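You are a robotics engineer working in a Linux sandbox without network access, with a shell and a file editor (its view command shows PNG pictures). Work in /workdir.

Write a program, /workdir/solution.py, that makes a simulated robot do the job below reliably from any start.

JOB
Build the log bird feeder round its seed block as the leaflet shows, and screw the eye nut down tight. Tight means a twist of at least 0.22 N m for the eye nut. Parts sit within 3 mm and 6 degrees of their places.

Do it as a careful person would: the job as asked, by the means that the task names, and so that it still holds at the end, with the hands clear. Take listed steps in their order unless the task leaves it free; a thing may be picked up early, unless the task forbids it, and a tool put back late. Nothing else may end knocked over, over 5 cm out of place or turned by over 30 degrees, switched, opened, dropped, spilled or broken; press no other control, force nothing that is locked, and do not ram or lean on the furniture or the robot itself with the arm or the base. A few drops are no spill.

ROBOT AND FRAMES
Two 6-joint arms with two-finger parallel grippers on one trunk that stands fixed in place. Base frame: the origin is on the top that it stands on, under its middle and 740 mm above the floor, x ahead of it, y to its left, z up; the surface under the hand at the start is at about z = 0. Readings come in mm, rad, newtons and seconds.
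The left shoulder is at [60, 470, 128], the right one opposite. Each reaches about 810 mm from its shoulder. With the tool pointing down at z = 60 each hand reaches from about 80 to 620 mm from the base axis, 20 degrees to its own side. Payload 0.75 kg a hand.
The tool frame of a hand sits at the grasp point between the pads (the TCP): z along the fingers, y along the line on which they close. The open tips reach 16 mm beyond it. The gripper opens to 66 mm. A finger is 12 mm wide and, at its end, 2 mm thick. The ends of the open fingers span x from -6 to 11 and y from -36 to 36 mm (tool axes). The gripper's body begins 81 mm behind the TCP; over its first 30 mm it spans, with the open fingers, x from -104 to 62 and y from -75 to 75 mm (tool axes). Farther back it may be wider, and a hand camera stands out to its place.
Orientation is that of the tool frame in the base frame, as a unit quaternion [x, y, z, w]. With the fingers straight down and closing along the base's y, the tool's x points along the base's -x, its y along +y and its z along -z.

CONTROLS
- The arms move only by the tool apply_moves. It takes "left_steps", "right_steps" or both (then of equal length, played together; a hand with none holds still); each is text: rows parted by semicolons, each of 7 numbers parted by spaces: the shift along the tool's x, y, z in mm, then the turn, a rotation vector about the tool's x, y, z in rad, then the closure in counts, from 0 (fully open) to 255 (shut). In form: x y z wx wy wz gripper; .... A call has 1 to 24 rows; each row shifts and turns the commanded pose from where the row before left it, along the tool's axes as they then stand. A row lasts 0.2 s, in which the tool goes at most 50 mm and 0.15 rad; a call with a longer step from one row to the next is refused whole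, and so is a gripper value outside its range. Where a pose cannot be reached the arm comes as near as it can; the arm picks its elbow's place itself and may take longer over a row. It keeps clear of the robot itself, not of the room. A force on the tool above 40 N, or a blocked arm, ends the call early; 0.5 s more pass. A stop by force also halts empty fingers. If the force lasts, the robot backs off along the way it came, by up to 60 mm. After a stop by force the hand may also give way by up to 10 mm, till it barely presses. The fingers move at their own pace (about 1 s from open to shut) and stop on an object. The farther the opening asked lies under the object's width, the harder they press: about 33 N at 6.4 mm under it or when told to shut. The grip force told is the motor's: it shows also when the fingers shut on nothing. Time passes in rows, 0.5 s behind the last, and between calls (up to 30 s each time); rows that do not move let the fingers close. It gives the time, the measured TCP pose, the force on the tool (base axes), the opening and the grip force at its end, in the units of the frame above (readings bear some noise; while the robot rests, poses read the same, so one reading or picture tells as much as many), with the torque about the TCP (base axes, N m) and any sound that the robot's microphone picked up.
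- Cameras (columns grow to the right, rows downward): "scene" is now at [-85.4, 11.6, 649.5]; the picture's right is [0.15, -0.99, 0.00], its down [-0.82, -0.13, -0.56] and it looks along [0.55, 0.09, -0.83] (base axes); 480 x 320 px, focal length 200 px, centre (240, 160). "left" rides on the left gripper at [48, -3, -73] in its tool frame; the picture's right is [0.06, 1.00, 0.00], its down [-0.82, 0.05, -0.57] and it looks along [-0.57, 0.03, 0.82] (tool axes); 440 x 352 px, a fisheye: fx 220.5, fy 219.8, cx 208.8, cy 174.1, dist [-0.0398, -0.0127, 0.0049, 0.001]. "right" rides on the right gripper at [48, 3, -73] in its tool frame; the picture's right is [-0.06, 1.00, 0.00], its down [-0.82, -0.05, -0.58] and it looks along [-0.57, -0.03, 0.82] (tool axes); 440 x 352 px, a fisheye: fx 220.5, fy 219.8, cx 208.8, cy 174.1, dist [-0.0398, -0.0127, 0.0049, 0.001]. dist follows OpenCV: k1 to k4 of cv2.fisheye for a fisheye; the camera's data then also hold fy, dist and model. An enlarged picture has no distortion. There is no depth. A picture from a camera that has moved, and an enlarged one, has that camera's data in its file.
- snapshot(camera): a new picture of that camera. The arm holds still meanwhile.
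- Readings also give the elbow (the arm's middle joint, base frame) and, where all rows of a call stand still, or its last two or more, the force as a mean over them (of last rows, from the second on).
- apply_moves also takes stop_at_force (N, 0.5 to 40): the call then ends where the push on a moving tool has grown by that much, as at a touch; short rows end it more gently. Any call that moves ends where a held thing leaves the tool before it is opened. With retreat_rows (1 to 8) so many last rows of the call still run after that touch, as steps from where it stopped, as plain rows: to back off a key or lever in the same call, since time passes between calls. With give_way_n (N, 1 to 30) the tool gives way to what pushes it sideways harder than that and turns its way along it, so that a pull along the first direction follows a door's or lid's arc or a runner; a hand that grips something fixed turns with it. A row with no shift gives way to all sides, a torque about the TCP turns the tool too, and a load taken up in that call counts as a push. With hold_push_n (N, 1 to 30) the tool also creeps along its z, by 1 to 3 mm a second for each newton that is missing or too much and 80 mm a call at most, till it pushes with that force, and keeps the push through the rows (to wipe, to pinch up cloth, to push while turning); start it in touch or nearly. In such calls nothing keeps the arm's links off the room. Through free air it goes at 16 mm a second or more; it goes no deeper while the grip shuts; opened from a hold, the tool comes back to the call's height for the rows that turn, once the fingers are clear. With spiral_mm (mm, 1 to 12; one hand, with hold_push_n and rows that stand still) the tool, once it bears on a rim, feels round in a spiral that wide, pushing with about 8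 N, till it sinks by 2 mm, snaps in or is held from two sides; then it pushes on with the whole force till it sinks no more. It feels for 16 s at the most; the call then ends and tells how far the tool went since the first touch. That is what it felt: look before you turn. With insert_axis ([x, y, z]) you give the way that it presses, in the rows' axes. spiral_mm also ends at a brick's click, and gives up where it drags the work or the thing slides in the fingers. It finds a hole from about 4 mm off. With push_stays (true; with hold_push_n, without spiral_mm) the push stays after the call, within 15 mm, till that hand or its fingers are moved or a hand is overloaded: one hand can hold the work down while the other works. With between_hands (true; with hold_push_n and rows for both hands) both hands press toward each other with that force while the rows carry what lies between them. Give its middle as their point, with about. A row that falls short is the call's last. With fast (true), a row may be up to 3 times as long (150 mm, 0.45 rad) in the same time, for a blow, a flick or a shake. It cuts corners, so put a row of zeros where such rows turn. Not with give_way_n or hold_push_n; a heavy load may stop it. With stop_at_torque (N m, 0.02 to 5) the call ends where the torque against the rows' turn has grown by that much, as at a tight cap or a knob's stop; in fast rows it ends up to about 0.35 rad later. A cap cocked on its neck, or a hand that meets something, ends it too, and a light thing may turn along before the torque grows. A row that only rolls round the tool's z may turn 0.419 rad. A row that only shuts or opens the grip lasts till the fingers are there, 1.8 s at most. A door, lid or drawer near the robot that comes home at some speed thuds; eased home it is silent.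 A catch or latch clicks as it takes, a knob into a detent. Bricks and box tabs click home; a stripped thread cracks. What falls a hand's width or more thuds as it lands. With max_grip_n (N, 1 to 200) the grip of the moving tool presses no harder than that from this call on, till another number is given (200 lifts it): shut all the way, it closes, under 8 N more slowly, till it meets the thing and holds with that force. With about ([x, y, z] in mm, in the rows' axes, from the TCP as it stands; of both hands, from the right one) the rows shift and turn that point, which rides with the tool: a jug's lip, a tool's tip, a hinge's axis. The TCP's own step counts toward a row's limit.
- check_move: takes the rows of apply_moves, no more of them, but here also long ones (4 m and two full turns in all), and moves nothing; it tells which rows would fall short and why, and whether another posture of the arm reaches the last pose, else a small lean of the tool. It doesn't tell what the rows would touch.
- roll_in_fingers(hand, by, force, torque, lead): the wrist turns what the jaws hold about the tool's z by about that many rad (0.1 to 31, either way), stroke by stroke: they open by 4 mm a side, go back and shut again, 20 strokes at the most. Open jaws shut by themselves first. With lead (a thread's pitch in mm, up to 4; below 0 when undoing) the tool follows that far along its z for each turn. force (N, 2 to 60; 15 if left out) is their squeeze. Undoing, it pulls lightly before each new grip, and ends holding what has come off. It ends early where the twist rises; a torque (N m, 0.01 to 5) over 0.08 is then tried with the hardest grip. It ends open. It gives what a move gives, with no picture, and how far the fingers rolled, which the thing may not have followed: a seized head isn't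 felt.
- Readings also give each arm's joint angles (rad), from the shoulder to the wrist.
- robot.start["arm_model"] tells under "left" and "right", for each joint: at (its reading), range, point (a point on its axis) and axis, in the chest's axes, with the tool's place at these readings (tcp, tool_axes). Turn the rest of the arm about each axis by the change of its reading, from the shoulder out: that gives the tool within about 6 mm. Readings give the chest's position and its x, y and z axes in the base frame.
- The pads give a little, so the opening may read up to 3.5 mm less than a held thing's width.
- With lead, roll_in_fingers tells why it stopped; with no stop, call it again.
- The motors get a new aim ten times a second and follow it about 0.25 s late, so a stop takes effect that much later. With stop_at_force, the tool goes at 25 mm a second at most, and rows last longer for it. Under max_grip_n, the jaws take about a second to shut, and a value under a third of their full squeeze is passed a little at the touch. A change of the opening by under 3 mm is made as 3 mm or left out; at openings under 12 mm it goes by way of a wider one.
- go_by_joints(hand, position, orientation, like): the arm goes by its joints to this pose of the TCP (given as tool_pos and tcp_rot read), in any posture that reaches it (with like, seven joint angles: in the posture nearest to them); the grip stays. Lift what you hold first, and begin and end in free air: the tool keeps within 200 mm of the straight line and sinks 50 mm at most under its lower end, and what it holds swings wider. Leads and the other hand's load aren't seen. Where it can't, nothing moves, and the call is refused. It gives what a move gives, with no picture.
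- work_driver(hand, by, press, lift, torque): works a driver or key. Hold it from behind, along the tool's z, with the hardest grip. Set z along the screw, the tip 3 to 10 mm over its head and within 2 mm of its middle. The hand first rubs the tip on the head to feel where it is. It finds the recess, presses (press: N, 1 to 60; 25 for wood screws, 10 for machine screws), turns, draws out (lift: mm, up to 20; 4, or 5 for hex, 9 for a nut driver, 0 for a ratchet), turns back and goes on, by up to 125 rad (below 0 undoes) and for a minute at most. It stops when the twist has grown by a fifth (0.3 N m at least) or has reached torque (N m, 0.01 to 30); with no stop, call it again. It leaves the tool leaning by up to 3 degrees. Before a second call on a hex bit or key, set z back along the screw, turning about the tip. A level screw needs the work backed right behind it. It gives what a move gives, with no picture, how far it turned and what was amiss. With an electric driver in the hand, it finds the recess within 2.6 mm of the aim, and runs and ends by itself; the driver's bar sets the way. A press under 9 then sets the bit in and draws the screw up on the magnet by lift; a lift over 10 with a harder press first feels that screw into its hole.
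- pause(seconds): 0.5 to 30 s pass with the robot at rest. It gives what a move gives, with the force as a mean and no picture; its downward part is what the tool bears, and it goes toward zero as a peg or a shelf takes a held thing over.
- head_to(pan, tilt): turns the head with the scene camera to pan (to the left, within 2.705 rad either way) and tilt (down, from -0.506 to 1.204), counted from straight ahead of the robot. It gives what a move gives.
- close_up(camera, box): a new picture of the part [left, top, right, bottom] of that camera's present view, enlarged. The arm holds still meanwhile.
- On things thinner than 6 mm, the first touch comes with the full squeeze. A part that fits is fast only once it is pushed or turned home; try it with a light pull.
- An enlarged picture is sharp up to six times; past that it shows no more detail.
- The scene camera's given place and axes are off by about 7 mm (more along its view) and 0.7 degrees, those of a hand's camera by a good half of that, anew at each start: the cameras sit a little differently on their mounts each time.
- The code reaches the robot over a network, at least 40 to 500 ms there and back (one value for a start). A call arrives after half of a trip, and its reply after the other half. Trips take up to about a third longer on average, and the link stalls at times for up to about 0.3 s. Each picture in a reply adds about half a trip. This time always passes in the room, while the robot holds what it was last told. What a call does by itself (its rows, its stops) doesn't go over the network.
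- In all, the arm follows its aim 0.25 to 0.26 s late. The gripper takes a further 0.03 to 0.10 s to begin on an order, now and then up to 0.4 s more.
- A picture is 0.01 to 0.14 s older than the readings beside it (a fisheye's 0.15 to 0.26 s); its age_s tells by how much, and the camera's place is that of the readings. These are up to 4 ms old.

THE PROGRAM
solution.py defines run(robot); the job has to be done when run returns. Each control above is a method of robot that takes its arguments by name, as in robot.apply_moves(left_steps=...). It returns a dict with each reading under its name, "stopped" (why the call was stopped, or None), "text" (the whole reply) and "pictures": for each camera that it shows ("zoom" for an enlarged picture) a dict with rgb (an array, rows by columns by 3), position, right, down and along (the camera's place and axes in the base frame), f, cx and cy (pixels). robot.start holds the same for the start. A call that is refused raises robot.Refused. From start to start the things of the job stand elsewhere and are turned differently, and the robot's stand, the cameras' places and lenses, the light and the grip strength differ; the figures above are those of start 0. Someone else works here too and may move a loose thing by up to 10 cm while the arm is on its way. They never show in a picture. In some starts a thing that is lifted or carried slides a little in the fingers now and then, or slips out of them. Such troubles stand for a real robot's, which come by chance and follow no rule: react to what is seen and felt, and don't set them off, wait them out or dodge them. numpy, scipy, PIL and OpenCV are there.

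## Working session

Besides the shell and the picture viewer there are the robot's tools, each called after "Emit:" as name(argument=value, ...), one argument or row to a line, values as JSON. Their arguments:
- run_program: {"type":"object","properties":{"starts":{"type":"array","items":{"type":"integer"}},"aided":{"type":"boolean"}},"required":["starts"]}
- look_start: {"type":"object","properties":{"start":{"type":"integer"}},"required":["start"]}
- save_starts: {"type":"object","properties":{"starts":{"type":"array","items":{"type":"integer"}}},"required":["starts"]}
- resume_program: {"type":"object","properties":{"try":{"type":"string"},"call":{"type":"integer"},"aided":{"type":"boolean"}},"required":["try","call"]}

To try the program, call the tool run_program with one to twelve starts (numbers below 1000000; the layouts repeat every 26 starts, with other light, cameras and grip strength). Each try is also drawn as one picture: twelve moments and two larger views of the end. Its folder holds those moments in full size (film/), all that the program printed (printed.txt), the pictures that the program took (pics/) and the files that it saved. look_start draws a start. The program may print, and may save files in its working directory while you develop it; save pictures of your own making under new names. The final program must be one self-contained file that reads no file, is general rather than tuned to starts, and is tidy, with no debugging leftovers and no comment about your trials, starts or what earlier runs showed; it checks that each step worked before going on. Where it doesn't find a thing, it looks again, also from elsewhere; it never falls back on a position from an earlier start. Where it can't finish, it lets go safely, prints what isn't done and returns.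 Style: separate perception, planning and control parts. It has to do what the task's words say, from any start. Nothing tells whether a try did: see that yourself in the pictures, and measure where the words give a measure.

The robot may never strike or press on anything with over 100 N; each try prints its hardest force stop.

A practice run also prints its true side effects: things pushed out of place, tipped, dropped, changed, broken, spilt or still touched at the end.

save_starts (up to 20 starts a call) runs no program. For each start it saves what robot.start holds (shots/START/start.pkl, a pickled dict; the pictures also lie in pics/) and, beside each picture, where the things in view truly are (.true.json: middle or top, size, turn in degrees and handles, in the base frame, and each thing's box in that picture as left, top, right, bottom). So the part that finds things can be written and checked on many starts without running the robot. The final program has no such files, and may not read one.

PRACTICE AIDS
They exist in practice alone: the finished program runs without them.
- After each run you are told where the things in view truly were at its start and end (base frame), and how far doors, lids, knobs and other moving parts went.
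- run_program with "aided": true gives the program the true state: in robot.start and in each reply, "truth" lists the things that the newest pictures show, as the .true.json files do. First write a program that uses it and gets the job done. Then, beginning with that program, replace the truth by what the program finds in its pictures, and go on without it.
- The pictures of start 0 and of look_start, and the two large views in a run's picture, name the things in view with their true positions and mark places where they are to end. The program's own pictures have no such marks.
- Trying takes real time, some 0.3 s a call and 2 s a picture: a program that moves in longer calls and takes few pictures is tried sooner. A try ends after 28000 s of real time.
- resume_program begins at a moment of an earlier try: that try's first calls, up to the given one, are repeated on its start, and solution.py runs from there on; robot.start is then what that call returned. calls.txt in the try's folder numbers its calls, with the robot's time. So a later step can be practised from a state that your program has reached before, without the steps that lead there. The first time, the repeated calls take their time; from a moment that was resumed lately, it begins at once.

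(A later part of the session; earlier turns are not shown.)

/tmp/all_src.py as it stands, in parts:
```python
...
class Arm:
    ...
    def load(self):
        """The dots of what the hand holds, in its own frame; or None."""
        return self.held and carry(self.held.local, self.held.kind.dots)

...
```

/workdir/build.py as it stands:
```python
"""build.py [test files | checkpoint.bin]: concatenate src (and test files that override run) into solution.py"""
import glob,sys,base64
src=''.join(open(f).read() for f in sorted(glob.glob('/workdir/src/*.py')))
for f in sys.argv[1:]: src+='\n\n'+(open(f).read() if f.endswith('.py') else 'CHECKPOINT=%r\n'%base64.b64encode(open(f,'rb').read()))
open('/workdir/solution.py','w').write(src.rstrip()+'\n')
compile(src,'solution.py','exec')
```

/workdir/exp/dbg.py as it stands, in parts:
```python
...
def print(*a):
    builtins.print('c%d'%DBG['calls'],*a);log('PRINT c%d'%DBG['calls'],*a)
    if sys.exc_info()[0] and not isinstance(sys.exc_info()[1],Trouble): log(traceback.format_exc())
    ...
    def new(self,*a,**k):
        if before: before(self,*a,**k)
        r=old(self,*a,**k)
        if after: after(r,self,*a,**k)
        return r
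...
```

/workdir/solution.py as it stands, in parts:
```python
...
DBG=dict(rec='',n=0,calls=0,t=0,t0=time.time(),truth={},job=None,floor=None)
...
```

```bash
cd /workdir; cat /tmp/t94.txt | cut -c1-200; grep -v "misfit\|dip \|^rack\|^loor" runs/054_start274/log.txt | cut -c1-170 | head -60
```

```text
2 0 OK [no hand can t] shove(25,-7;2s) [no hand can t] shove(-45,13;2s) [no hand can t] shove(-80,6;2s) [no hand can t] Hgab | 10
2 1 OK [no hand can t] shove(-28,-4;1s) [no hand can t] shove(45,10;3s) [no hand can t] shove(-133,38;3s) [no hand can t] Hgab | 12
2 2 OK [no hand can t] shove(38,32;2s) [no hand can t] Hgab | 4
2 3 FAIL [no hand can t] PUT [no hand can t] shove(0,0;0s) [no hand can t] shove(0,0;0s) [no hand can t] shove(0,0;0s) [no hand can t] shove(0,0;0s) [no hand can t] shove(0,0;0s) [no hand can t] shove
2 4 OK [no hand can t] PUT [no hand can t] PUT [no hand can t] shove(-102,29;1s) [no hand can t] Hlog | 8
2 5 OK  | 1
3 0 OK [no hand can t] shove(-26,0;2s) [no hand can t] shove(40,12;3s) [no hand can t] shove(172,125;5s) [no hand can t] Hgab | 14
3 1 OK [no hand can t] shove(-28,-2;2s) [no hand can t] shove(-61,13;1s) [no hand can t] Hgab | 7
3 2 OK [no hand can t] shove(196,0;1s) [no hand can t] Hgab | 4
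3 3 OK [no hand can t] shove(93,20;1s) [no hand can t] Hgab | 4
3 4 OK [no hand can t] PUT [no hand can t] shove(159,34;1s) [no hand can t] Hlog | 7
3 5 OK  | 1
8 0 OK [no hand can t] shove(26,-4;1s) [no hand can t] shove(-133,19;1s) [no hand can t] Hgab | 5
8 1 OK [no hand can t] shove(-30,-16;1s) [no hand can t] shove(32,27;2s) [no hand can t] PUT [no hand can t] shove(-186,135;5s) [no hand can t] Hgab | 13
8 2 OK [no hand can t] shove(-69,37;1s) [no hand can t] Hgab | 4
8 3 OK [no hand can t] PUT [no hand can t] shove(37,10;3s) [no hand can t] shove(54,29;2s) [no hand can t] Hgab | 11
8 4 OK [no hand can t] PUT [no hand can t] PUT [no hand can t] PUT [no hand can t] Hlog | 8
8 5 OK  | 1
CP 261 stage 12 try 2 t 509 real 410
survey c 262
check log
  L51 c271 l share 0.72/3326 0.67/343 hand [ 0.2  0.3  0.3 -0.1 -0.   0.1] tgt [-1.1 -0.6  0.8  0.4  0.5 -0. ] fl [-0.   0.4  0.1] Terr [0.1 0.6 0.8] yaw -0 tilt 1/0  BES
    judged log True 0.67 0.54 [-0.8  1.2  0.8  0.4 -0.5 -0.2] SEAT Terr [ 1.2  1.6 -0. ] yaw 0 tilt 0/0
explore log [ 520.8 -184.4   36.9] right [ 530.3 -242.2   92.1   99.3  -45.  -178.7]
  L52 c276 r share 0.79/7483 0.67/982 hand [-0.1  0.1 -0.7  0.1 -0.   0.1] tgt [ 9.2 -2.1 -1.7  2.9  0.6 -2.2] fl [-0.2 -0.1 -0.1] Terr [ 1.6 -0.8  5.5] yaw 1 tilt 5/124 
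  L53 c277 r share 0.78/3052 hand [ 0.2 -0.1 -0.1  0.   0.   0. ] fl [0.4 0.1 0.1]  
  L54 c280 r share 0.82/7511 0.89/921 hand [-0.1  0.1  0.  -0.   0.   0. ] tgt [ 0.1  0.1 -0.8 -0.6 55.9 -0.7] fl [-0.4  0.1 -0.1] Terr [ 1.9 -1.5 -0.3] yaw 0 tilt 55/124
  -> [(array([ 597.6, -125. ,   26.3,  -91.5,   -0.9,    0.6]), np.True_), (array([ 553.7, -125.1,   26.2,  -90.3,    0.1,   -0.6]), np.True_), (array([ 508.7, -277.2,   
explore log [404.4  25.3  54.1] right [415.2 -32.2 123.4 100.  -45.  179.9]
  L55 c284 r share 0.80/6944 0.63/877 hand [-0.2 -0.3  0.5  0.1 -0.1 -0. ] tgt [ -0.9   2.9   0.6 -30.5  53.9  -9.5] fl [ 0.2 -0.3 -0. ] Terr [-0.5  0.1  1.4] yaw 2 tilt 
  L56 c285 r share 0.75/2982 hand [ 0.  -0.2 -0.   0.   0.   0. ] fl [-0.1 -0.2  0.2]  
  -> [(array([403.5,  28.2,  54.7, 112.1,   2.8,  61. ]), True)]
take log cost 11.6 right [403.5  28.2  54.7 112.1   2.8  61. ] [ 392.7   40.7   63.6  -67.9   -2.8 -151. ] w 22.0
  L57 c290 r share 0.75/2470 0.64/453 hand [0.1 0.4 0.5 0.  0.1 0. ] tgt [-0.4 -0.8 -0.2 -5.1 -2.7  2.4] fl [-0.1  0.2 -0.2] Terr [-0.7 -0.8  1.2] yaw 4 tilt 61/59  slide
  L58 c292 r share 0.73/2494 0.62/458 hand [-0.2 -0.1 -0.7 -0.1  0.   0.1] tgt [-0.   0.2  0.2 -1.1 -1.3 -1. ] fl [ 0.1  0.2 -0. ] Terr [-0.8 -0.7  1.3] yaw 3 tilt 60/59 
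PRINT c292 Trouble: there is no room for the right hand
CP 292 stage 12 try 3 t 567 real 478
survey c 295
check log
  L59 c304 l share 0.74/3374 0.75/333 hand [ 0.3 -0.   0.5 -0.1  0.  -0.1] tgt [-0.7 -0.6  0.6  0.3  0.3 -0.1] fl [ 0.2  0.5 -0.1] Terr [0.3 0.6 0.6] yaw 0 tilt 0/0  BEST
    judged log True 0.74 0.49 [-0.8  1.   0.6  0.2 -0.4  0. ] SEAT Terr [ 1.2  1.6 -0. ] yaw 0 tilt 0/0
explore log [403.1  27.6  54.7] right [ 413.3  -33.5  115.    99.6  -44.5 -179.2]
  L60 c309 r share 0.82/6649 0.82/819 hand [-0.1 -0.3 -0.7  0.1  0.  -0. ] tgt [ 0.9  0.1 -1.1 -3.  -2.4 -2.1] fl [-0.2 -0.4  0.1] Terr [-0.1 -0.4  0.2] yaw 0 tilt 60/59 
  -> [(array([403.9,  27.7,  53.6, 111.1,  13.8,  58.6]), np.True_)]
take log cost 12.2 right [403.9  27.7  53.6 111.1  13.8  58.6] [413.4  -3.7  68.2 116.5  -0.2 159.2] w 22.0
  L61 c312 r share 0.78/2868 0.82/421 hand [ 0.9 -0.2  0.3  0.1 -0.   0.1] tgt [-0.2 -0.1 -0.3  1.  -0.1  0.5] fl [ 0.  -0.3 -0.1] Terr [-0.2 -0.2 -0. ] yaw 1 tilt 59/59 
  grip right 20.7 18.8
hand-over [374.1  56.3 223.4 108.4  -6.5  43.6] cost 7.2 w 22.0
  L62 c319 r share 0.80/2515 0.81/541 hand [-0.   0.4  0.9  0.1  0.1  0.1] held [ 0.2  1.7 -0.6  0.5  0.4  0.1] fl [0.1 0.6 0. ] Terr [ 0.6 -1.7  0.8] yaw 1 tilt 44/44  B
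  L63 c324 l share 0.79/4150 0.76/914 hand [ 0.  -0.5  1.1  0.2 -0.2  0. ] tgt [ 0.1  0.9 -0.4 -1.  -0.  -0.7] fl [ 0.   0.  -0.1] Terr [-0.  -0.8  1. ] yaw 0 tilt 44/44 
  L64 c327 l share 0.79/4148 0.76/900 hand [-0.1 -0.2  0.1  0.  -0.1 -0. ] tgt [-0.2  0.2  0.5  0.   0.   0. ] fl [-0.  0.  0.] Terr [-0.3 -0.6  1.6] yaw 0 tilt 44/44  BE
  grip left 21.0 18.5
  L65 c335 l share 0.77/1768 0.68/537 hand [-0.  -0.4  0.1 -0.  -0.1 -0.1] held [ 1.  -0.2  1.   0.   1.   0.2] fl [-0.   0.3  0.1] Terr [ 0.2 -1.3  0.8] yaw -0 tilt 1/0 
  L66 c337 l share 0.71/1526 0.60/537 hand [-0.2  0.1 -0.5  0.   0.   0. ] held [ 0.1 -0.  -0.1  0.1  0.1 -0. ] fl [-0.1 -0.1  0.1] Terr [ 0.1 -1.1  0.6] yaw 0 tilt 0/1  
  L67 c341 l share 0.76/1982 0.74/405 hand [-0.1  0.1  0.   0.1  0.   0. ] tgt [ 0.3 -0.1 -0.  -0.6  0.7  0.1] fl [0.  0.1 0. ] Terr [ 0.1 -0.8 -0. ] yaw 0 tilt 1/0  BEST
    judged log True 0.74 0.19 [-0.3 -0.2 -0.   0.8  0.4  0.1] SEAT Terr [-0.2 -0.6  0. ] yaw 0 tilt 0/0
CP 341 stage 11 try 1 t 660 real 576
take log cost 7.6 right [ 508.7 -277.2   26.2  -90.3   -0.1    1.1] [ 508.5 -292.5   34.2   89.7    0.1  178.9] w 22.0
  L68 c345 r share 0.86/1258 0.96/515 hand [-0.7 -0.5 -0.7  0.   0.3 -0. ] tgt [-0.6  0.1 -0.3  0.2  1.   0.2] fl [0. 0. 0.] Terr [ 0.7 -1.  -0.8] yaw 0 tilt 0/0  slide 0
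  L69 c347 r share 0.85/1358 0.95/482 hand [ 0.3  0.8  0.3  0.1 -0.1  0.1] tgt [ 0.1 -0.  -0.2 -0.1 -0.  -0. ] fl [0. 0. 0.] Terr [ 0.8 -1.1 -1. ] yaw 0 tilt 0/0  slide 0
  grip right 20.7 19.0
hand-over [ 363.6   96.1  259.9 -153.8   28.9  -77.5] cost 7.1 w 22.0
  L70 c354 r share 0.78/1425 0.71/614 hand [ 0.1  0.4 -0.2 -0.1  0.   0. ] held [ 0.1 -0.5 -1.3  0.4  0.5  0. ] fl [-0.3 -0.1  0. ] Terr [ 0.8 -1.9  1.5] yaw -1 tilt 79/7
  L71 c359 l share 0.67/3914 0.71/1011 hand [-0.5 -0.2  0.5  0.1  0.  -0.1] tgt [ 0.2  0.1  0.6  0.2 -0.1  0.1] fl [ 0.2 -0.  -0.1] Terr [-0.3 -1.   0.5] yaw -1 tilt 79/7
  grip left 20.7 18.9
  L72 c369 l share 0.69/2879 0.64/525 hand [-0.3 -0.3 -0.3 -0.1  0.  -0.1] held [-0.5 -0.6 -0.3  0.3  0.5 -0.5] fl [ 0.1 -0.  -0. ] Terr [ 0.2 -0.5  0.2] yaw -0 tilt 179/
  L73 c371 l share 0.65/2586 0.55/525 hand [ 0.5 -0.2  1.  -0.1 -0.1 -0.1] held [ 0.  -0.1 -0.1  0.3  0.  -0.1] fl [-0.2  0.1  0.1] Terr [ 0.7 -0.7 -0.1] yaw -0 tilt 180/
  L74 c377 l share 0.68/2600 0.58/524 hand [-0.1 -0.1  0.2 -0.  -0.   0. ] held [-0.  -0.1  0.2 -1.  -0.   0.5] fl [ 0.3  0.  -0. ] Terr [ 0.1 -0.9  0.5] yaw 0 tilt 179/1
  L75 c382 l share 0.66/2634 0.63/413 hand [-0.3  0.3 -0.8  0.1  0.1 -0.1] tgt [ 0.1 -0.6  0.1 -1.2 -0.4  0.2] fl [ 0.2 -0.1 -0. ] Terr [ 0.2 -0.4  0.1] yaw 0 tilt 179/18
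    judged log True 0.63 0.24 [-0.5  0.3  0.1 -0.2  1.2  0.2] SEAT Terr [ 0.4  0.2 -0. ] yaw -0 tilt 180/180
CP 382 stage 10 try 1 t 744 real 680
PRINT c383 Not done. Still to be put in place: 1 x log, 2 x log, 2 x log, 2 x gable, 1 x roof, 1 x collar, 1 x eye nut; then the eye nut has to be tightened.
PRINT c383 t 750 real 684
```

```bash
cd /workdir && python3 build.py && cat mockall.sh && (time bash mockall.sh) 2>&1 | cut -c1-210 | tail -34
```

```text
export OMP_NUM_THREADS=1 OPENBLAS_NUM_THREADS=1; cd /workdir
(timeout 570 python3 mock.py $(seq 0 2 25) > /tmp/mA.txt 2>&1 & timeout 570 python3 mock.py $(seq 1 2 25) > /tmp/mB.txt 2>&1; wait); cat /tmp/mA.txt /tmp/mB.txt | sort -n
0 Hlog*2 Hgab OK | cpu 32
1 Hlog Heye OK | cpu 29
2 Hlog*2 Heye OK | cpu 33
3 Hlog*2 OK | cpu 30
4 Hlog*2 OK | cpu 31
5 Hlog*2 Hgab OK | cpu 33
6 Hlog*2 OK | cpu 28
7 Hroo OK | cpu 28
8 Hlog*3 Heye OK | cpu 36
9 Hroo Heye OK | cpu 29
10 Hlog*2 OK | cpu 31
11 Hlog*3 OK | cpu 33
12 Hlog OK | cpu 29
13 Hlog*2 OK | cpu 29
14 Hlog*2 OK | cpu 31
15 Hroo Heye OK | cpu 29
16 Hlog*2 OK | cpu 37
17 Hlog*2 OK | cpu 33
18 Hlog*2 OK | cpu 30
19 Hroo OK | cpu 28
20 Hlog OK | cpu 28
21 Hlog*2 Hgab OK | cpu 37
22 Hlog*2 OK | cpu 32
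23 Hlog*3 OK | cpu 35
24 Hlog*2 Heye OK | cpu 37
25 Hlog*2 OK | cpu 36

real	6m57.128s
user	12m57.129s
sys	0m31.570s
```

```bash
cd /workdir && python3 build.py && cp -r src src_055 && awk 'length>120' solution.py | wc -l && python3 -c "import solution" && grep -c "DBG\|open(" solution.py
```

```text
0
0
```

Emit:
run_program(
  starts=[294,295,296,297,298,299,300,301],
)

```text
start 294: the program ran to its end; ended at 2077 s after 1165 calls; force stops 0; side effects: none; picture: runs/055_start294/film.png
truly, at the start (base frame, mm): feeder floor middle [490.0, 38.0, 103.0], turned 90.0 degrees; notched log middle [598.0, -336.0, 26.0], turned 90.0 degrees; notched log middle [598.0, -184.0, 26.0], turned 90.0 degrees; notched log middle [554.0, -336.0, 26.0], turned 90.0 degrees; notched log middle [554.0, -184.0, 26.0], turned 90.0 degrees; notched log middle [510.0, -336.0, 26.0], turned 90.0 degrees; notched log middle [510.0, -184.0, 26.0], turned 90.0 degrees; notched log middle [466.0, -336.0, 26.0], turned 90.0 degrees; notched log middle [466.0, -184.0, 26.0], turned 90.0 degrees; notched log middle [422.0, -336.0, 26.0], turned 90.0 degrees; notched log middle [422.0, -184.0, 26.0], turned 90.0 degrees; seed block middle [599.0, 189.0, 49.0], turned 88.0 degrees; gable middle [466.0, 173.0, 46.0], turned 178.0 degrees; gable middle [467.0, 217.0, 46.0], turned 178.0 degrees; feeder roof middle [475.0, 355.0, 48.0], turned 88.0 degrees; copper collar middle [591.0, 301.0, 16.0], turned 118.0 degrees
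truly, at the end (base frame, mm): feeder floor middle [491.0, 44.0, 103.0], turned 71.0 degrees; notched log middle [505.0, 86.0, 67.0], turned 162.0 degrees; notched log middle [505.0, 87.0, 98.0], turned 161.0 degrees; notched log middle [477.0, 1.0, 67.0], turned -18.0 degrees; notched log middle [477.0, 1.0, 99.0], turned -19.0 degrees; notched log middle [448.0, 59.0, 51.0], turned 71.0 degrees; notched log middle [449.0, 59.0, 83.0], turned 71.0 degrees; notched log middle [506.0, 87.0, 35.0], turned -19.0 degrees; notched log middle [533.0, 30.0, 82.0], turned 72.0 degrees; notched log middle [476.0, 2.0, 35.0], turned -19.0 degrees; notched log middle [533.0, 30.0, 51.0], turned 71.0 degrees; seed block middle [490.0, 45.0, 53.0], turned 131.0 degrees; gable middle [448.0, 59.0, 134.0], turned 71.0 degrees; feeder roof middle [490.0, 45.0, 151.0], turned 71.0 degrees; copper collar middle [490.0, 45.0, 192.0], turned 136.0 degrees; eye nut middle [491.0, 44.0, 219.0], turned -149.0 degrees
Trouble: there is no room for the left hand
Trouble: there is no room for the left hand
The feeder is built and the eye nut is tight.

start 295: the program ran to its end; ended at 2197 s after 1283 calls; force stops 0; side effects: none; picture: runs/055_start295/film.png
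truly, at the start (base frame, mm): feeder floor middle [419.0, -54.0, 103.0], turned 91.0 degrees; notched log middle [548.0, -386.0, 26.0], turned 90.0 degrees; notched log middle [548.0, -234.0, 26.0], turned 90.0 degrees; notched log middle [504.0, -386.0, 26.0], turned 90.0 degrees; notched log middle [504.0, -234.0, 26.0], turned 90.0 degrees; notched log middle [460.0, -386.0, 26.0], turned 90.0 degrees; notched log middle [460.0, -234.0, 26.0], turned 90.0 degrees; notched log middle [416.0, -386.0, 26.0], turned 90.0 degrees; notched log middle [416.0, -234.0, 26.0], turned 90.0 degrees; notched log middle [372.0, -386.0, 26.0], turned 90.0 degrees; notched log middle [372.0, -234.0, 26.0], turned 90.0 degrees; seed block middle [534.0, 132.0, 49.0], turned 88.0 degrees; gable middle [400.0, 117.0, 46.0], turned 178.0 degrees; gable middle [402.0, 161.0, 46.0], turned 178.0 degrees; feeder roof middle [406.0, 333.0, 47.0], turned -76.0 degrees; eye nut middle [574.0, 284.0, 17.0], turned 37.0 degrees
truly, at the end (base frame, mm): feeder floor middle [412.0, -52.0, 103.0], turned 74.0 degrees; notched log middle [400.0, -95.0, 35.0], turned -15.0 degrees; notched log middle [400.0, -95.0, 67.0], turned -16.0 degrees; notched log middle [455.0, -64.0, 83.0], turned 75.0 degrees; notched log middle [455.0, -64.0, 51.0], turned 75.0 degrees; notched log middle [368.0, -40.0, 51.0], turned -105.0 degrees; notched log middle [400.0, -96.0, 99.0], turned -16.0 degrees; notched log middle [368.0, -40.0, 83.0], turned 75.0 degrees; seed block middle [411.0, -51.0, 53.0], turned 141.0 degrees; gable middle [369.0, -40.0, 134.0], turned 75.0 degrees; feeder roof middle [410.0, -51.0, 151.0], turned 75.0 degrees; copper collar middle [411.0, -51.0, 192.0], turned -179.0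 degrees; eye nut middle [412.0, -52.0, 219.0], turned 22.0 degrees; lamp battery middle [220.0, -770.0, 141.0], turned 94.0 degrees; feeder log board middle [460.0, -310.0, 9.0], turned 90.0 degrees; battery charger middle [390.0, -830.0, 150.0], turned -90.0 degrees
Trouble: the eye nut is not where it was
Trouble: the eye nut is not where it was
Trouble: the eye nut is not where it was
Trouble: the eye nut is not where it was
Trouble: the eye nut is not where it was
Trouble: the eye nut is not where it was
The feeder is built and the eye nut is tight.

start 296: the program ran to its end; ended at 2229 s after 1213 calls; force stops 0; side effects: none; picture: runs/055_start296/film.png
truly, at the start (base frame, mm): feeder floor middle [412.0, 78.0, 103.0], turned 88.0 degrees; notched log middle [548.0, -286.0, 26.0], turned 90.0 degrees; notched log middle [548.0, -134.0, 26.0], turned 90.0 degrees; notched log middle [504.0, -286.0, 26.0], turned 90.0 degrees; notched log middle [504.0, -134.0, 26.0], turned 90.0 degrees; notched log middle [460.0, -286.0, 26.0], turned 90.0 degrees; notched log middle [460.0, -134.0, 26.0], turned 90.0 degrees; notched log middle [416.0, -286.0, 26.0], turned 90.0 degrees; notched log middle [416.0, -134.0, 26.0], turned 90.0 degrees; notched log middle [372.0, -286.0, 26.0], turned 90.0 degrees; notched log middle [372.0, -134.0, 26.0], turned 90.0 degrees; seed block middle [583.0, 251.0, 49.0], turned 43.0 degrees; gable middle [414.0, 215.0, 46.0], turned -179.0 degrees; gable middle [413.0, 259.0, 46.0], turned -179.0 degrees; feeder roof middle [388.0, 426.0, 48.0], turned 127.0 degrees; copper collar middle [553.0, 350.0, 16.0], turned 93.0 degrees
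truly, at the end (base frame, mm): feeder floor middle [398.0, 82.0, 103.0], turned 68.0 degrees; notched log middle [381.0, 40.0, 67.0], turned -22.0 degrees; notched log middle [381.0, 41.0, 35.0], turned -22.0 degrees; notched log middle [440.0, 66.0, 83.0], turned 69.0 degrees; notched log middle [415.0, 124.0, 98.0], turned 158.0 degrees; notched log middle [414.0, 125.0, 67.0], turned -22.0 degrees; notched log middle [356.0, 99.0, 83.0], turned 68.0 degrees; notched log middle [382.0, 40.0, 99.0], turned -22.0 degrees; notched log middle [356.0, 99.0, 51.0], turned 68.0 degrees; notched log middle [439.0, 66.0, 51.0], turned 68.0 degrees; notched log middle [415.0, 124.0, 35.0], turned 158.0 degrees; seed block middle [398.0, 84.0, 53.0], turned -80.0 degrees; gable middle [357.0, 99.0, 134.0], turned 68.0 degrees; feeder roof middle [399.0, 82.0, 151.0], turned 68.0 degrees; copper collar middle [397.0, 83.0, 192.0], turned 158.0 degrees; eye nut middle [398.0, 82.0, 219.0], turned -139.0 degrees
The feeder is built and the eye nut is tight.

start 297: the program ran to its end; ended at 2506 s after 1330 calls; force stops 0; side effects: none; picture: runs/055_start297/film.png
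truly, at the start (base frame, mm): feeder floor middle [465.0, 16.0, 103.0], turned 87.0 degrees; notched log middle [598.0, -336.0, 26.0], turned 90.0 degrees; notched log middle [598.0, -184.0, 26.0], turned 90.0 degrees; notched log middle [554.0, -336.0, 26.0], turned 90.0 degrees; notched log middle [554.0, -184.0, 26.0], turned 90.0 degrees; notched log middle [510.0, -336.0, 26.0], turned 90.0 degrees; notched log middle [510.0, -184.0, 26.0], turned 90.0 degrees; notched log middle [466.0, -336.0, 26.0], turned 90.0 degrees; notched log middle [466.0, -184.0, 26.0], turned 90.0 degrees; notched log middle [422.0, -336.0, 26.0], turned 90.0 degrees; notched log middle [342.0, -159.0, 11.0], turned -85.0 degrees; seed block middle [631.0, 205.0, 49.0], turned 67.0 degrees; gable middle [465.0, 160.0, 46.0], turned 180.0 degrees; gable middle [500.0, 228.0, 42.0], turned 178.0 degrees; feeder roof middle [405.0, 392.0, 42.0], turned 25.0 degrees; copper collar middle [598.0, 270.0, 16.0], turned 90.0 degrees
truly, at the end (base frame, mm): feeder floor middle [500.0, 9.0, 103.0], turned 49.0 degrees; notched log middle [532.0, -22.0, 83.0], turned 47.0 degrees; notched log middle [529.0, 41.0, 98.0], turned 137.0 degrees; notched log middle [466.0, 39.0, 82.0], turned 46.0 degrees; notched log middle [469.0, -24.0, 67.0], turned 138.0 degrees; notched log middle [466.0, 39.0, 51.0], turned 48.0 degrees; notched log middle [533.0, -21.0, 51.0], turned -132.0 degrees; notched log middle [469.0, -25.0, 35.0], turned 139.0 degrees; notched log middle [468.0, -25.0, 98.0], turned -43.0 degrees; seed block middle [499.0, 10.0, 53.0], turned 76.0 degrees; feeder roof middle [498.0, 9.0, 151.0], turned 47.0 degrees; copper collar middle [499.0, 8.0, 192.0], turned 80.0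 degrees; eye nut middle [500.0, 9.0, 219.0], turned 52.0 degrees; lamp battery middle [270.0, -720.0, 141.0], turned 94.0 degrees; battery charger middle [440.0, -780.0, 150.0], turned -90.0 degrees; kitchen scale middle [120.0, -780.0, 129.0], turned 180.0 degrees
Trouble: the right camera does not show things where they should be
The feeder is built and the eye nut is tight.

start 298: the program ran to its end; ended at 2104 s after 1184 calls; force stops 0; side effects: none; picture: runs/055_start298/film.png
truly, at the start (base frame, mm): feeder floor middle [469.0, 0.0, 103.0], turned 91.0 degrees; notched log middle [598.0, -336.0, 26.0], turned 90.0 degrees; notched log middle [598.0, -184.0, 26.0], turned 90.0 degrees; notched log middle [554.0, -336.0, 26.0], turned 90.0 degrees; notched log middle [554.0, -184.0, 26.0], turned 90.0 degrees; notched log middle [510.0, -336.0, 26.0], turned 90.0 degrees; notched log middle [510.0, -184.0, 26.0], turned 90.0 degrees; notched log middle [466.0, -336.0, 26.0], turned 90.0 degrees; notched log middle [466.0, -184.0, 26.0], turned 90.0 degrees; notched log middle [422.0, -336.0, 26.0], turned 90.0 degrees; notched log middle [422.0, -184.0, 26.0], turned 90.0 degrees; seed block middle [586.0, 162.0, 49.0], turned 81.0 degrees; gable middle [452.0, 162.0, 46.0], turned 171.0 degrees; gable middle [458.0, 205.0, 46.0], turned 171.0 degrees; feeder roof middle [483.0, 341.0, 48.0], turned 81.0 degrees; copper collar middle [599.0, 251.0, 16.0], turned 81.0 degrees
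truly, at the end (base frame, mm): feeder floor middle [454.0, -4.0, 103.0], turned 73.0 degrees; notched log middle [465.0, 38.0, 98.0], turned 163.0 degrees; notched log middle [440.0, -47.0, 99.0], turned -17.0 degrees; notched log middle [496.0, -17.0, 82.0], turned 73.0 degrees; notched log middle [410.0, 9.0, 83.0], turned 73.0 degrees; notched log middle [467.0, 39.0, 67.0], turned -17.0 degrees; notched log middle [411.0, 9.0, 51.0], turned 73.0 degrees; notched log middle [441.0, -48.0, 67.0], turned -17.0 degrees; notched log middle [467.0, 40.0, 35.0], turned 163.0 degrees; notched log middle [441.0, -47.0, 35.0], turned 164.0 degrees; notched log middle [497.0, -17.0, 51.0], turned 73.0 degrees; seed block middle [453.0, -3.0, 53.0], turned 17.0 degrees; gable middle [410.0, 9.0, 134.0], turned 73.0 degrees; feeder roof middle [453.0, -4.0, 151.0], turned 73.0 degrees; copper collar middle [453.0, -3.0, 192.0], turned 9.0 degrees; eye nut middle [454.0, -4.0, 219.0], turned -122.0 degrees
Trouble: a part has slipped from the left hand
The feeder is built and the eye nut is tight.

start 299: the program ran to its end; ended at 2097 s after 1187 calls; force stops 0; side effects: none; picture: runs/055_start299/film.png
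truly, at the start (base frame, mm): feeder floor middle [488.0, 57.0, 103.0], turned 93.0 degrees; notched log middle [598.0, -286.0, 26.0], turned 90.0 degrees; notched log middle [598.0, -134.0, 26.0], turned 90.0 degrees; notched log middle [554.0, -286.0, 26.0], turned 90.0 degrees; notched log middle [554.0, -134.0, 26.0], turned 90.0 degrees; notched log middle [510.0, -286.0, 26.0], turned 90.0 degrees; notched log middle [510.0, -134.0, 26.0], turned 90.0 degrees; notched log middle [466.0, -286.0, 26.0], turned 90.0 degrees; notched log middle [466.0, -134.0, 26.0], turned 90.0 degrees; notched log middle [422.0, -286.0, 26.0], turned 90.0 degrees; notched log middle [422.0, -134.0, 26.0], turned 90.0 degrees; seed block middle [701.0, 218.0, 26.0], turned -95.0 degrees; gable middle [457.0, 202.0, 46.0], turned 178.0 degrees; gable middle [458.0, 246.0, 46.0], turned 178.0 degrees; feeder roof middle [467.0, 384.0, 48.0], turned 88.0 degrees; copper collar middle [593.0, 309.0, 16.0], turned 88.0 degrees
truly, at the end (base frame, mm): feeder floor middle [487.0, 66.0, 103.0], turned 73.0 degrees; notched log middle [472.0, 21.0, 99.0], turned -17.0 degrees; notched log middle [498.0, 107.0, 98.0], turned 163.0 degrees; notched log middle [499.0, 108.0, 66.0], turned -17.0 degrees; notched log middle [442.0, 78.0, 82.0], turned 73.0 degrees; notched log middle [473.0, 22.0, 67.0], turned 163.0 degrees; notched log middle [529.0, 51.0, 83.0], turned 73.0 degrees; notched log middle [530.0, 52.0, 51.0], turned 73.0 degrees; notched log middle [443.0, 79.0, 51.0], turned 73.0 degrees; notched log middle [473.0, 22.0, 35.0], turned 163.0 degrees; notched log middle [500.0, 108.0, 35.0], turned -17.0 degrees; seed block middle [487.0, 65.0, 53.0], turned -101.0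 degrees; gable middle [443.0, 78.0, 134.0], turned 73.0 degrees; feeder roof middle [486.0, 64.0, 151.0], turned 73.0 degrees; copper collar middle [486.0, 65.0, 192.0], turned 49.0 degrees; eye nut middle [487.0, 66.0, 219.0], turned -32.0 degrees
The feeder is built and the eye nut is tight.

start 300: the program ran to its end; ended at 5568 s after 2880 calls; force stops 0; side effects: none; picture: runs/055_start300/film.png
truly, at the start (base frame, mm): feeder floor middle [443.0, 61.0, 103.0], turned 101.0 degrees; notched log middle [598.0, -286.0, 26.0], turned 90.0 degrees; notched log middle [598.0, -134.0, 26.0], turned 90.0 degrees; notched log middle [554.0, -286.0, 26.0], turned 90.0 degrees; notched log middle [554.0, -134.0, 26.0], turned 90.0 degrees; notched log middle [510.0, -286.0, 26.0], turned 90.0 degrees; notched log middle [510.0, -134.0, 26.0], turned 90.0 degrees; notched log middle [466.0, -286.0, 26.0], turned 90.0 degrees; notched log middle [466.0, -134.0, 26.0], turned 90.0 degrees; notched log middle [422.0, -286.0, 26.0], turned 90.0 degrees; notched log middle [422.0, -134.0, 26.0], turned 90.0 degrees; seed block middle [627.0, 219.0, 49.0], turned -150.0 degrees; gable middle [458.0, 207.0, 46.0], turned 180.0 degrees; gable middle [458.0, 251.0, 46.0], turned 180.0 degrees; feeder roof middle [381.0, 423.0, 45.0], turned -127.0 degrees; bird feeder leaflet middle [213.0, 10.0, 133.0], turned 85.0 degrees
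truly, at the end (base frame, mm): feeder floor middle [433.0, 75.0, 103.0], turned 61.0 degrees; notched log middle [410.0, 35.0, 99.0], turned -30.0 degrees; notched log middle [454.0, 113.0, 98.0], turned 150.0 degrees; notched log middle [411.0, 34.0, 67.0], turned 152.0 degrees; notched log middle [393.0, 96.0, 82.0], turned 61.0 degrees; notched log middle [454.0, 113.0, 66.0], turned -29.0 degrees; notched log middle [455.0, 114.0, 35.0], turned 152.0 degrees; notched log middle [393.0, 96.0, 51.0], turned 61.0 degrees; notched log middle [412.0, 35.0, 35.0], turned 152.0 degrees; notched log middle [473.0, 53.0, 51.0], turned 61.0 degrees; seed block middle [434.0, 76.0, 53.0], turned 148.0 degrees; gable middle [393.0, 96.0, 134.0], turned 60.0 degrees; feeder roof middle [432.0, 74.0, 151.0], turned 60.0 degrees; copper collar middle [432.0, 74.0, 192.0], turned -56.0 degrees; eye nut middle [433.0, 75.0, 218.0], turned 176.0 degrees; lamp battery middle [270.0, -670.0, 141.0], turned 94.0 degrees
Trouble: a part has slipped from the left hand
Trouble: a part has slipped from the left hand
Trouble: the right arm was stopped: stopped in row 1 (right hand): the held thing left the tool; the commanded pose is now the measured one
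Trouble: the eye nut is not where it was
Trouble: the eye nut is not where it was
Trouble: there is no room for the left hand
Trouble: the eye nut is not where it was
Trouble: the eye nut is not where it was
Trouble: there is no room for the left hand
Trouble: there is no room for the left hand
Trouble: there is no room for the left hand
Trouble: the left camera does not show things where they should be
Trouble: the right camera does not show things where they should be
Trouble: the right camera does not show things where they should be
Trouble: no eye nut is to be found
Trouble: no eye nut is to be found
Trouble: the right camera does not show things where they should be
Trouble: the right camera does not show things where they should be
Trouble: no eye nut is to be found
Trouble: no eye nut is to be found
Trouble: no eye nut is to be found
Trouble: the right camera does not show things where they should be
Trouble: no eye nut is to be found
Not done. Still to be put in place: 1 x eye nut; then the eye nut has to be tightened.

start 301: the program ran to its end; ended at 2263 s after 1233 calls; force stops 0; side effects: none; picture: runs/055_start301/film.png
truly, at the start (base frame, mm): feeder floor middle [483.0, 3.0, 103.0], turned 101.0 degrees; notched log middle [599.0, -343.0, 26.0], turned 91.0 degrees; notched log middle [596.0, -191.0, 26.0], turned 91.0 degrees; notched log middle [555.0, -344.0, 26.0], turned 91.0 degrees; notched log middle [552.0, -192.0, 26.0], turned 91.0 degrees; notched log middle [511.0, -344.0, 26.0], turned 91.0 degrees; notched log middle [508.0, -192.0, 26.0], turned 91.0 degrees; notched log middle [467.0, -345.0, 26.0], turned 91.0 degrees; notched log middle [464.0, -193.0, 26.0], turned 91.0 degrees; notched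 log middle [423.0, -346.0, 26.0], turned 91.0 degrees; notched log middle [356.0, -169.0, 11.0], turned -88.0 degrees; seed block middle [590.0, 178.0, 49.0], turned 86.0 degrees; gable middle [456.0, 168.0, 46.0], turned 176.0 degrees; gable middle [459.0, 212.0, 46.0], turned 176.0 degrees; feeder roof middle [413.0, 394.0, 42.0], turned 6.0 degrees; copper collar middle [597.0, 268.0, 16.0], turned 86.0 degrees
truly, at the end (base frame, mm): feeder floor middle [468.0, 8.0, 103.0], turned 84.0 degrees; notched log middle [462.0, -37.0, 99.0], turned -7.0 degrees; notched log middle [423.0, 14.0, 82.0], turned 83.0 degrees; notched log middle [462.0, -36.0, 67.0], turned 173.0 degrees; notched log middle [512.0, 3.0, 83.0], turned 83.0 degrees; notched log middle [473.0, 53.0, 66.0], turned -7.0 degrees; notched log middle [423.0, 13.0, 51.0], turned 83.0 degrees; notched log middle [463.0, -37.0, 35.0], turned 174.0 degrees; notched log middle [512.0, 3.0, 51.0], turned 83.0 degrees; notched log middle [473.0, 53.0, 35.0], turned -6.0 degrees; notched log middle [473.0, 52.0, 98.0], turned 173.0 degrees; seed block middle [467.0, 9.0, 53.0], turned 124.0 degrees; gable middle [422.0, 13.0, 134.0], turned 83.0 degrees; feeder roof middle [467.0, 7.0, 151.0], turned 83.0 degrees; copper collar middle [467.0, 7.0, 192.0], turned 150.0 degrees; eye nut middle [468.0, 8.0, 219.0], turned -111.0 degrees
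Trouble: a part has slipped from the left hand
The feeder is built and the eye nut is tight.
```

```bash
cd /workdir && ls runs/055_start300 | head -20 && ls runs/055_start300/pics | wc -l && tail -3 runs/055_start300/calls.txt && head -c 600 runs/055_start300/calls.txt && diff -rq src src_055
```

```text
calls.txt
film
film.png
pics
printed.txt
solution.py
2154
2878 5562.6 s snapshot
2879 5563.3 s snapshot
2880 5568.0 s apply_moves
1 2.3 s apply_moves
2 4.3 s go_by_joints
3 4.5 s snapshot
4 6.5 s apply_moves
5 6.7 s close_up
6 8.2 s apply_moves
7 8.5 s close_up
8 10.0 s apply_moves
9 10.2 s close_up
10 13.0 s apply_moves
11 15.1 s go_by_joints
12 15.3 s snapshot
13 17.0 s apply_moves
14 17.3 s close_up
15 18.9 s apply_moves
16 19.2 s close_up
17 21.1 s apply_moves
18 21.4 s close_up
19 23.1 s head_to
20 23.4 s snapshot
21 23.8 s close_up
22 24.2 s close_up
23 24.6 s close_up
24 25.0 s close_up
25 25.4 s close_up
26 25.8 s close_up
27 47.2 s apply_moves
28 47.5 s snapshot
29 51.3 s apply_moves
30 51.5 s snapshot
31 55.5 s
```

View /workdir/runs/055_start300/film.png

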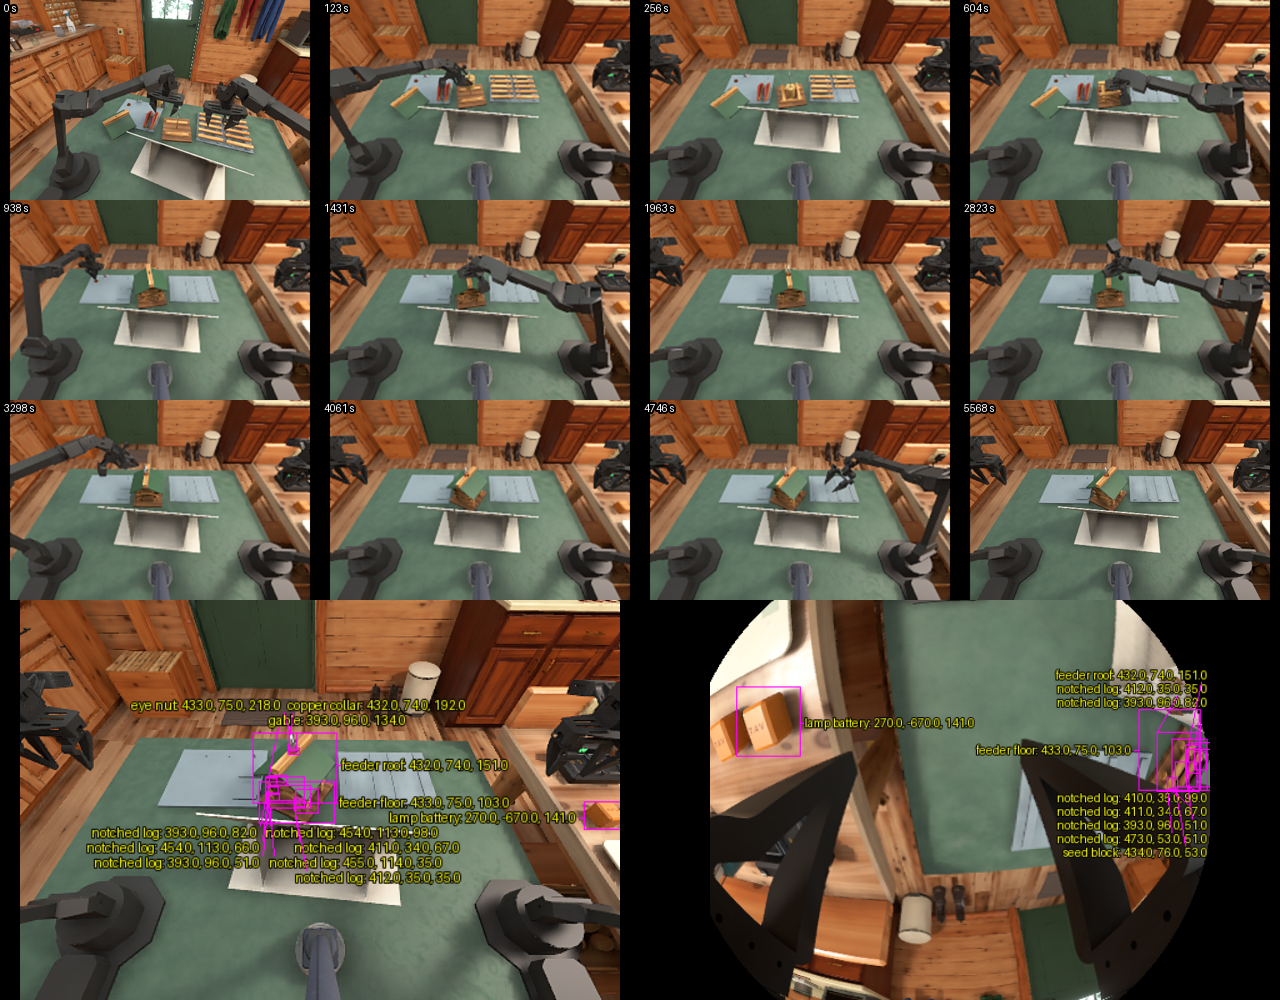

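```bash
cd /workdir; ls runs/055_start300/pics | sed -n '1000,1008p'; cat runs/055_start300/pics/$(ls runs/055_start300/pics | grep json | sed -n 500p) | head -c 700; echo; python3 - <<'E'
import re
for run in ('055_start300','055_start295','055_start297'):
    L=[l.split() for l in open(f'/workdir/runs/{run}/calls.txt')]
    s=''.join({'apply_moves':'m','snapshot':'s','close_up':'c','go_by_joints':'J','head_to':'h'}.get(l[3],'?') for l in L)
    print(run,'surveys',[(m.start()+1,int(float(L[m.start()][1]))) for m in re.finditer('cccccc',s)])
    print(' J',[(m.start()+1) for m in re.finditer('J',s)])
E
```

```text
2312_zoom.png
2313_zoom.json
2313_zoom.png
2314_zoom.json
2314_zoom.png
2315_zoom.json
2315_zoom.png
2316_zoom.json
2316_zoom.png
{"position": [-79.5, 0.1, 655.6], "right": [0.0012, -1.0, 0.0], "down": [-0.7843, -0.001, -0.6204], "along": [0.6204, 0.0008, -0.7843], "f": 808.9, "cx": 720.0, "cy": 251.4, "age_s": 0.048}
055_start300 surveys [(21, 23), (429, 822), (582, 1062), (732, 1332), (1031, 1838), (1227, 2217), (1293, 2343), (1355, 2456), (1598, 2933), (1677, 3100), (1719, 3185), (1769, 3283), (1830, 3399), (1876, 3499), (1941, 3621), (1966, 3672), (2035, 3823), (2061, 3878), (2139, 4039), (2165, 4095), (2233, 4229), (2259, 4288), (2327, 4429), (2353, 4484), (2417, 4611), (2445, 4671), (2511, 4807), (2536, 4858), (2599, 4976), (2625, 5032), (2696, 5179), (2723, 5235), (2782, 5356), (2808, 5413)]
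 J [2, 11, 426, 502, 730]
055_start295 surveys [(21, 19), (638, 1089), (694, 1189), (751, 1289), (807, 1387), (920, 1592), (1149, 1980)]
 J [2, 11]
055_start297 surveys [(21, 24), (1295, 2440)]
 J [2, 11]
```

```bash
cd /workdir && cat > /tmp/mz.py <<'E'
import sys,glob,json,os
from PIL import Image,ImageDraw
run,a,b,step=sys.argv[1],int(sys.argv[2]),int(sys.argv[3]),int(sys.argv[4])
fs=[]
for f in glob.glob(f'/workdir/runs/{run}/pics/*_zoom.png'):
    n=int(os.path.basename(f).split('_')[0])
    if a<=n<=b:
        j=json.load(open(f[:-3]+'json'))
        if j['position'][2]<600: fs.append((n,f,j['position']))
fs=sorted(fs)[::step][:70];W=10;S=140
im=Image.new('RGB',(W*S,S*((len(fs)+W-1)//W)))
for i,(n,f,p) in enumerate(fs):
    t=Image.open(f).convert('RGB');w,h=t.size;m=min(w,h)*0.36;t=t.crop((w/2-m,h/2-m,w/2+m,h/2+m)).resize((S,S));ImageDraw.Draw(t).text((2,2),f"{n} {'L' if p[1]>60 else 'R'}",fill=(255,255,0));im.paste(t,(i%W*S,i//W*S))
im.save('/workdir/m.png');print(len(fs))
E
ls runs/055_start300/pics | sort -n | head -12 | tr '\n' ' '; python3 /tmp/mz.py 055_start300 1180 1945 1
```

```text
000_left.json 000_left.png 000_right.json 000_right.png 000_scene.json 000_scene.png 003_left.json 003_left.png 006_zoom.json 006_zoom.png 008_zoom.json 008_zoom.png 70
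```

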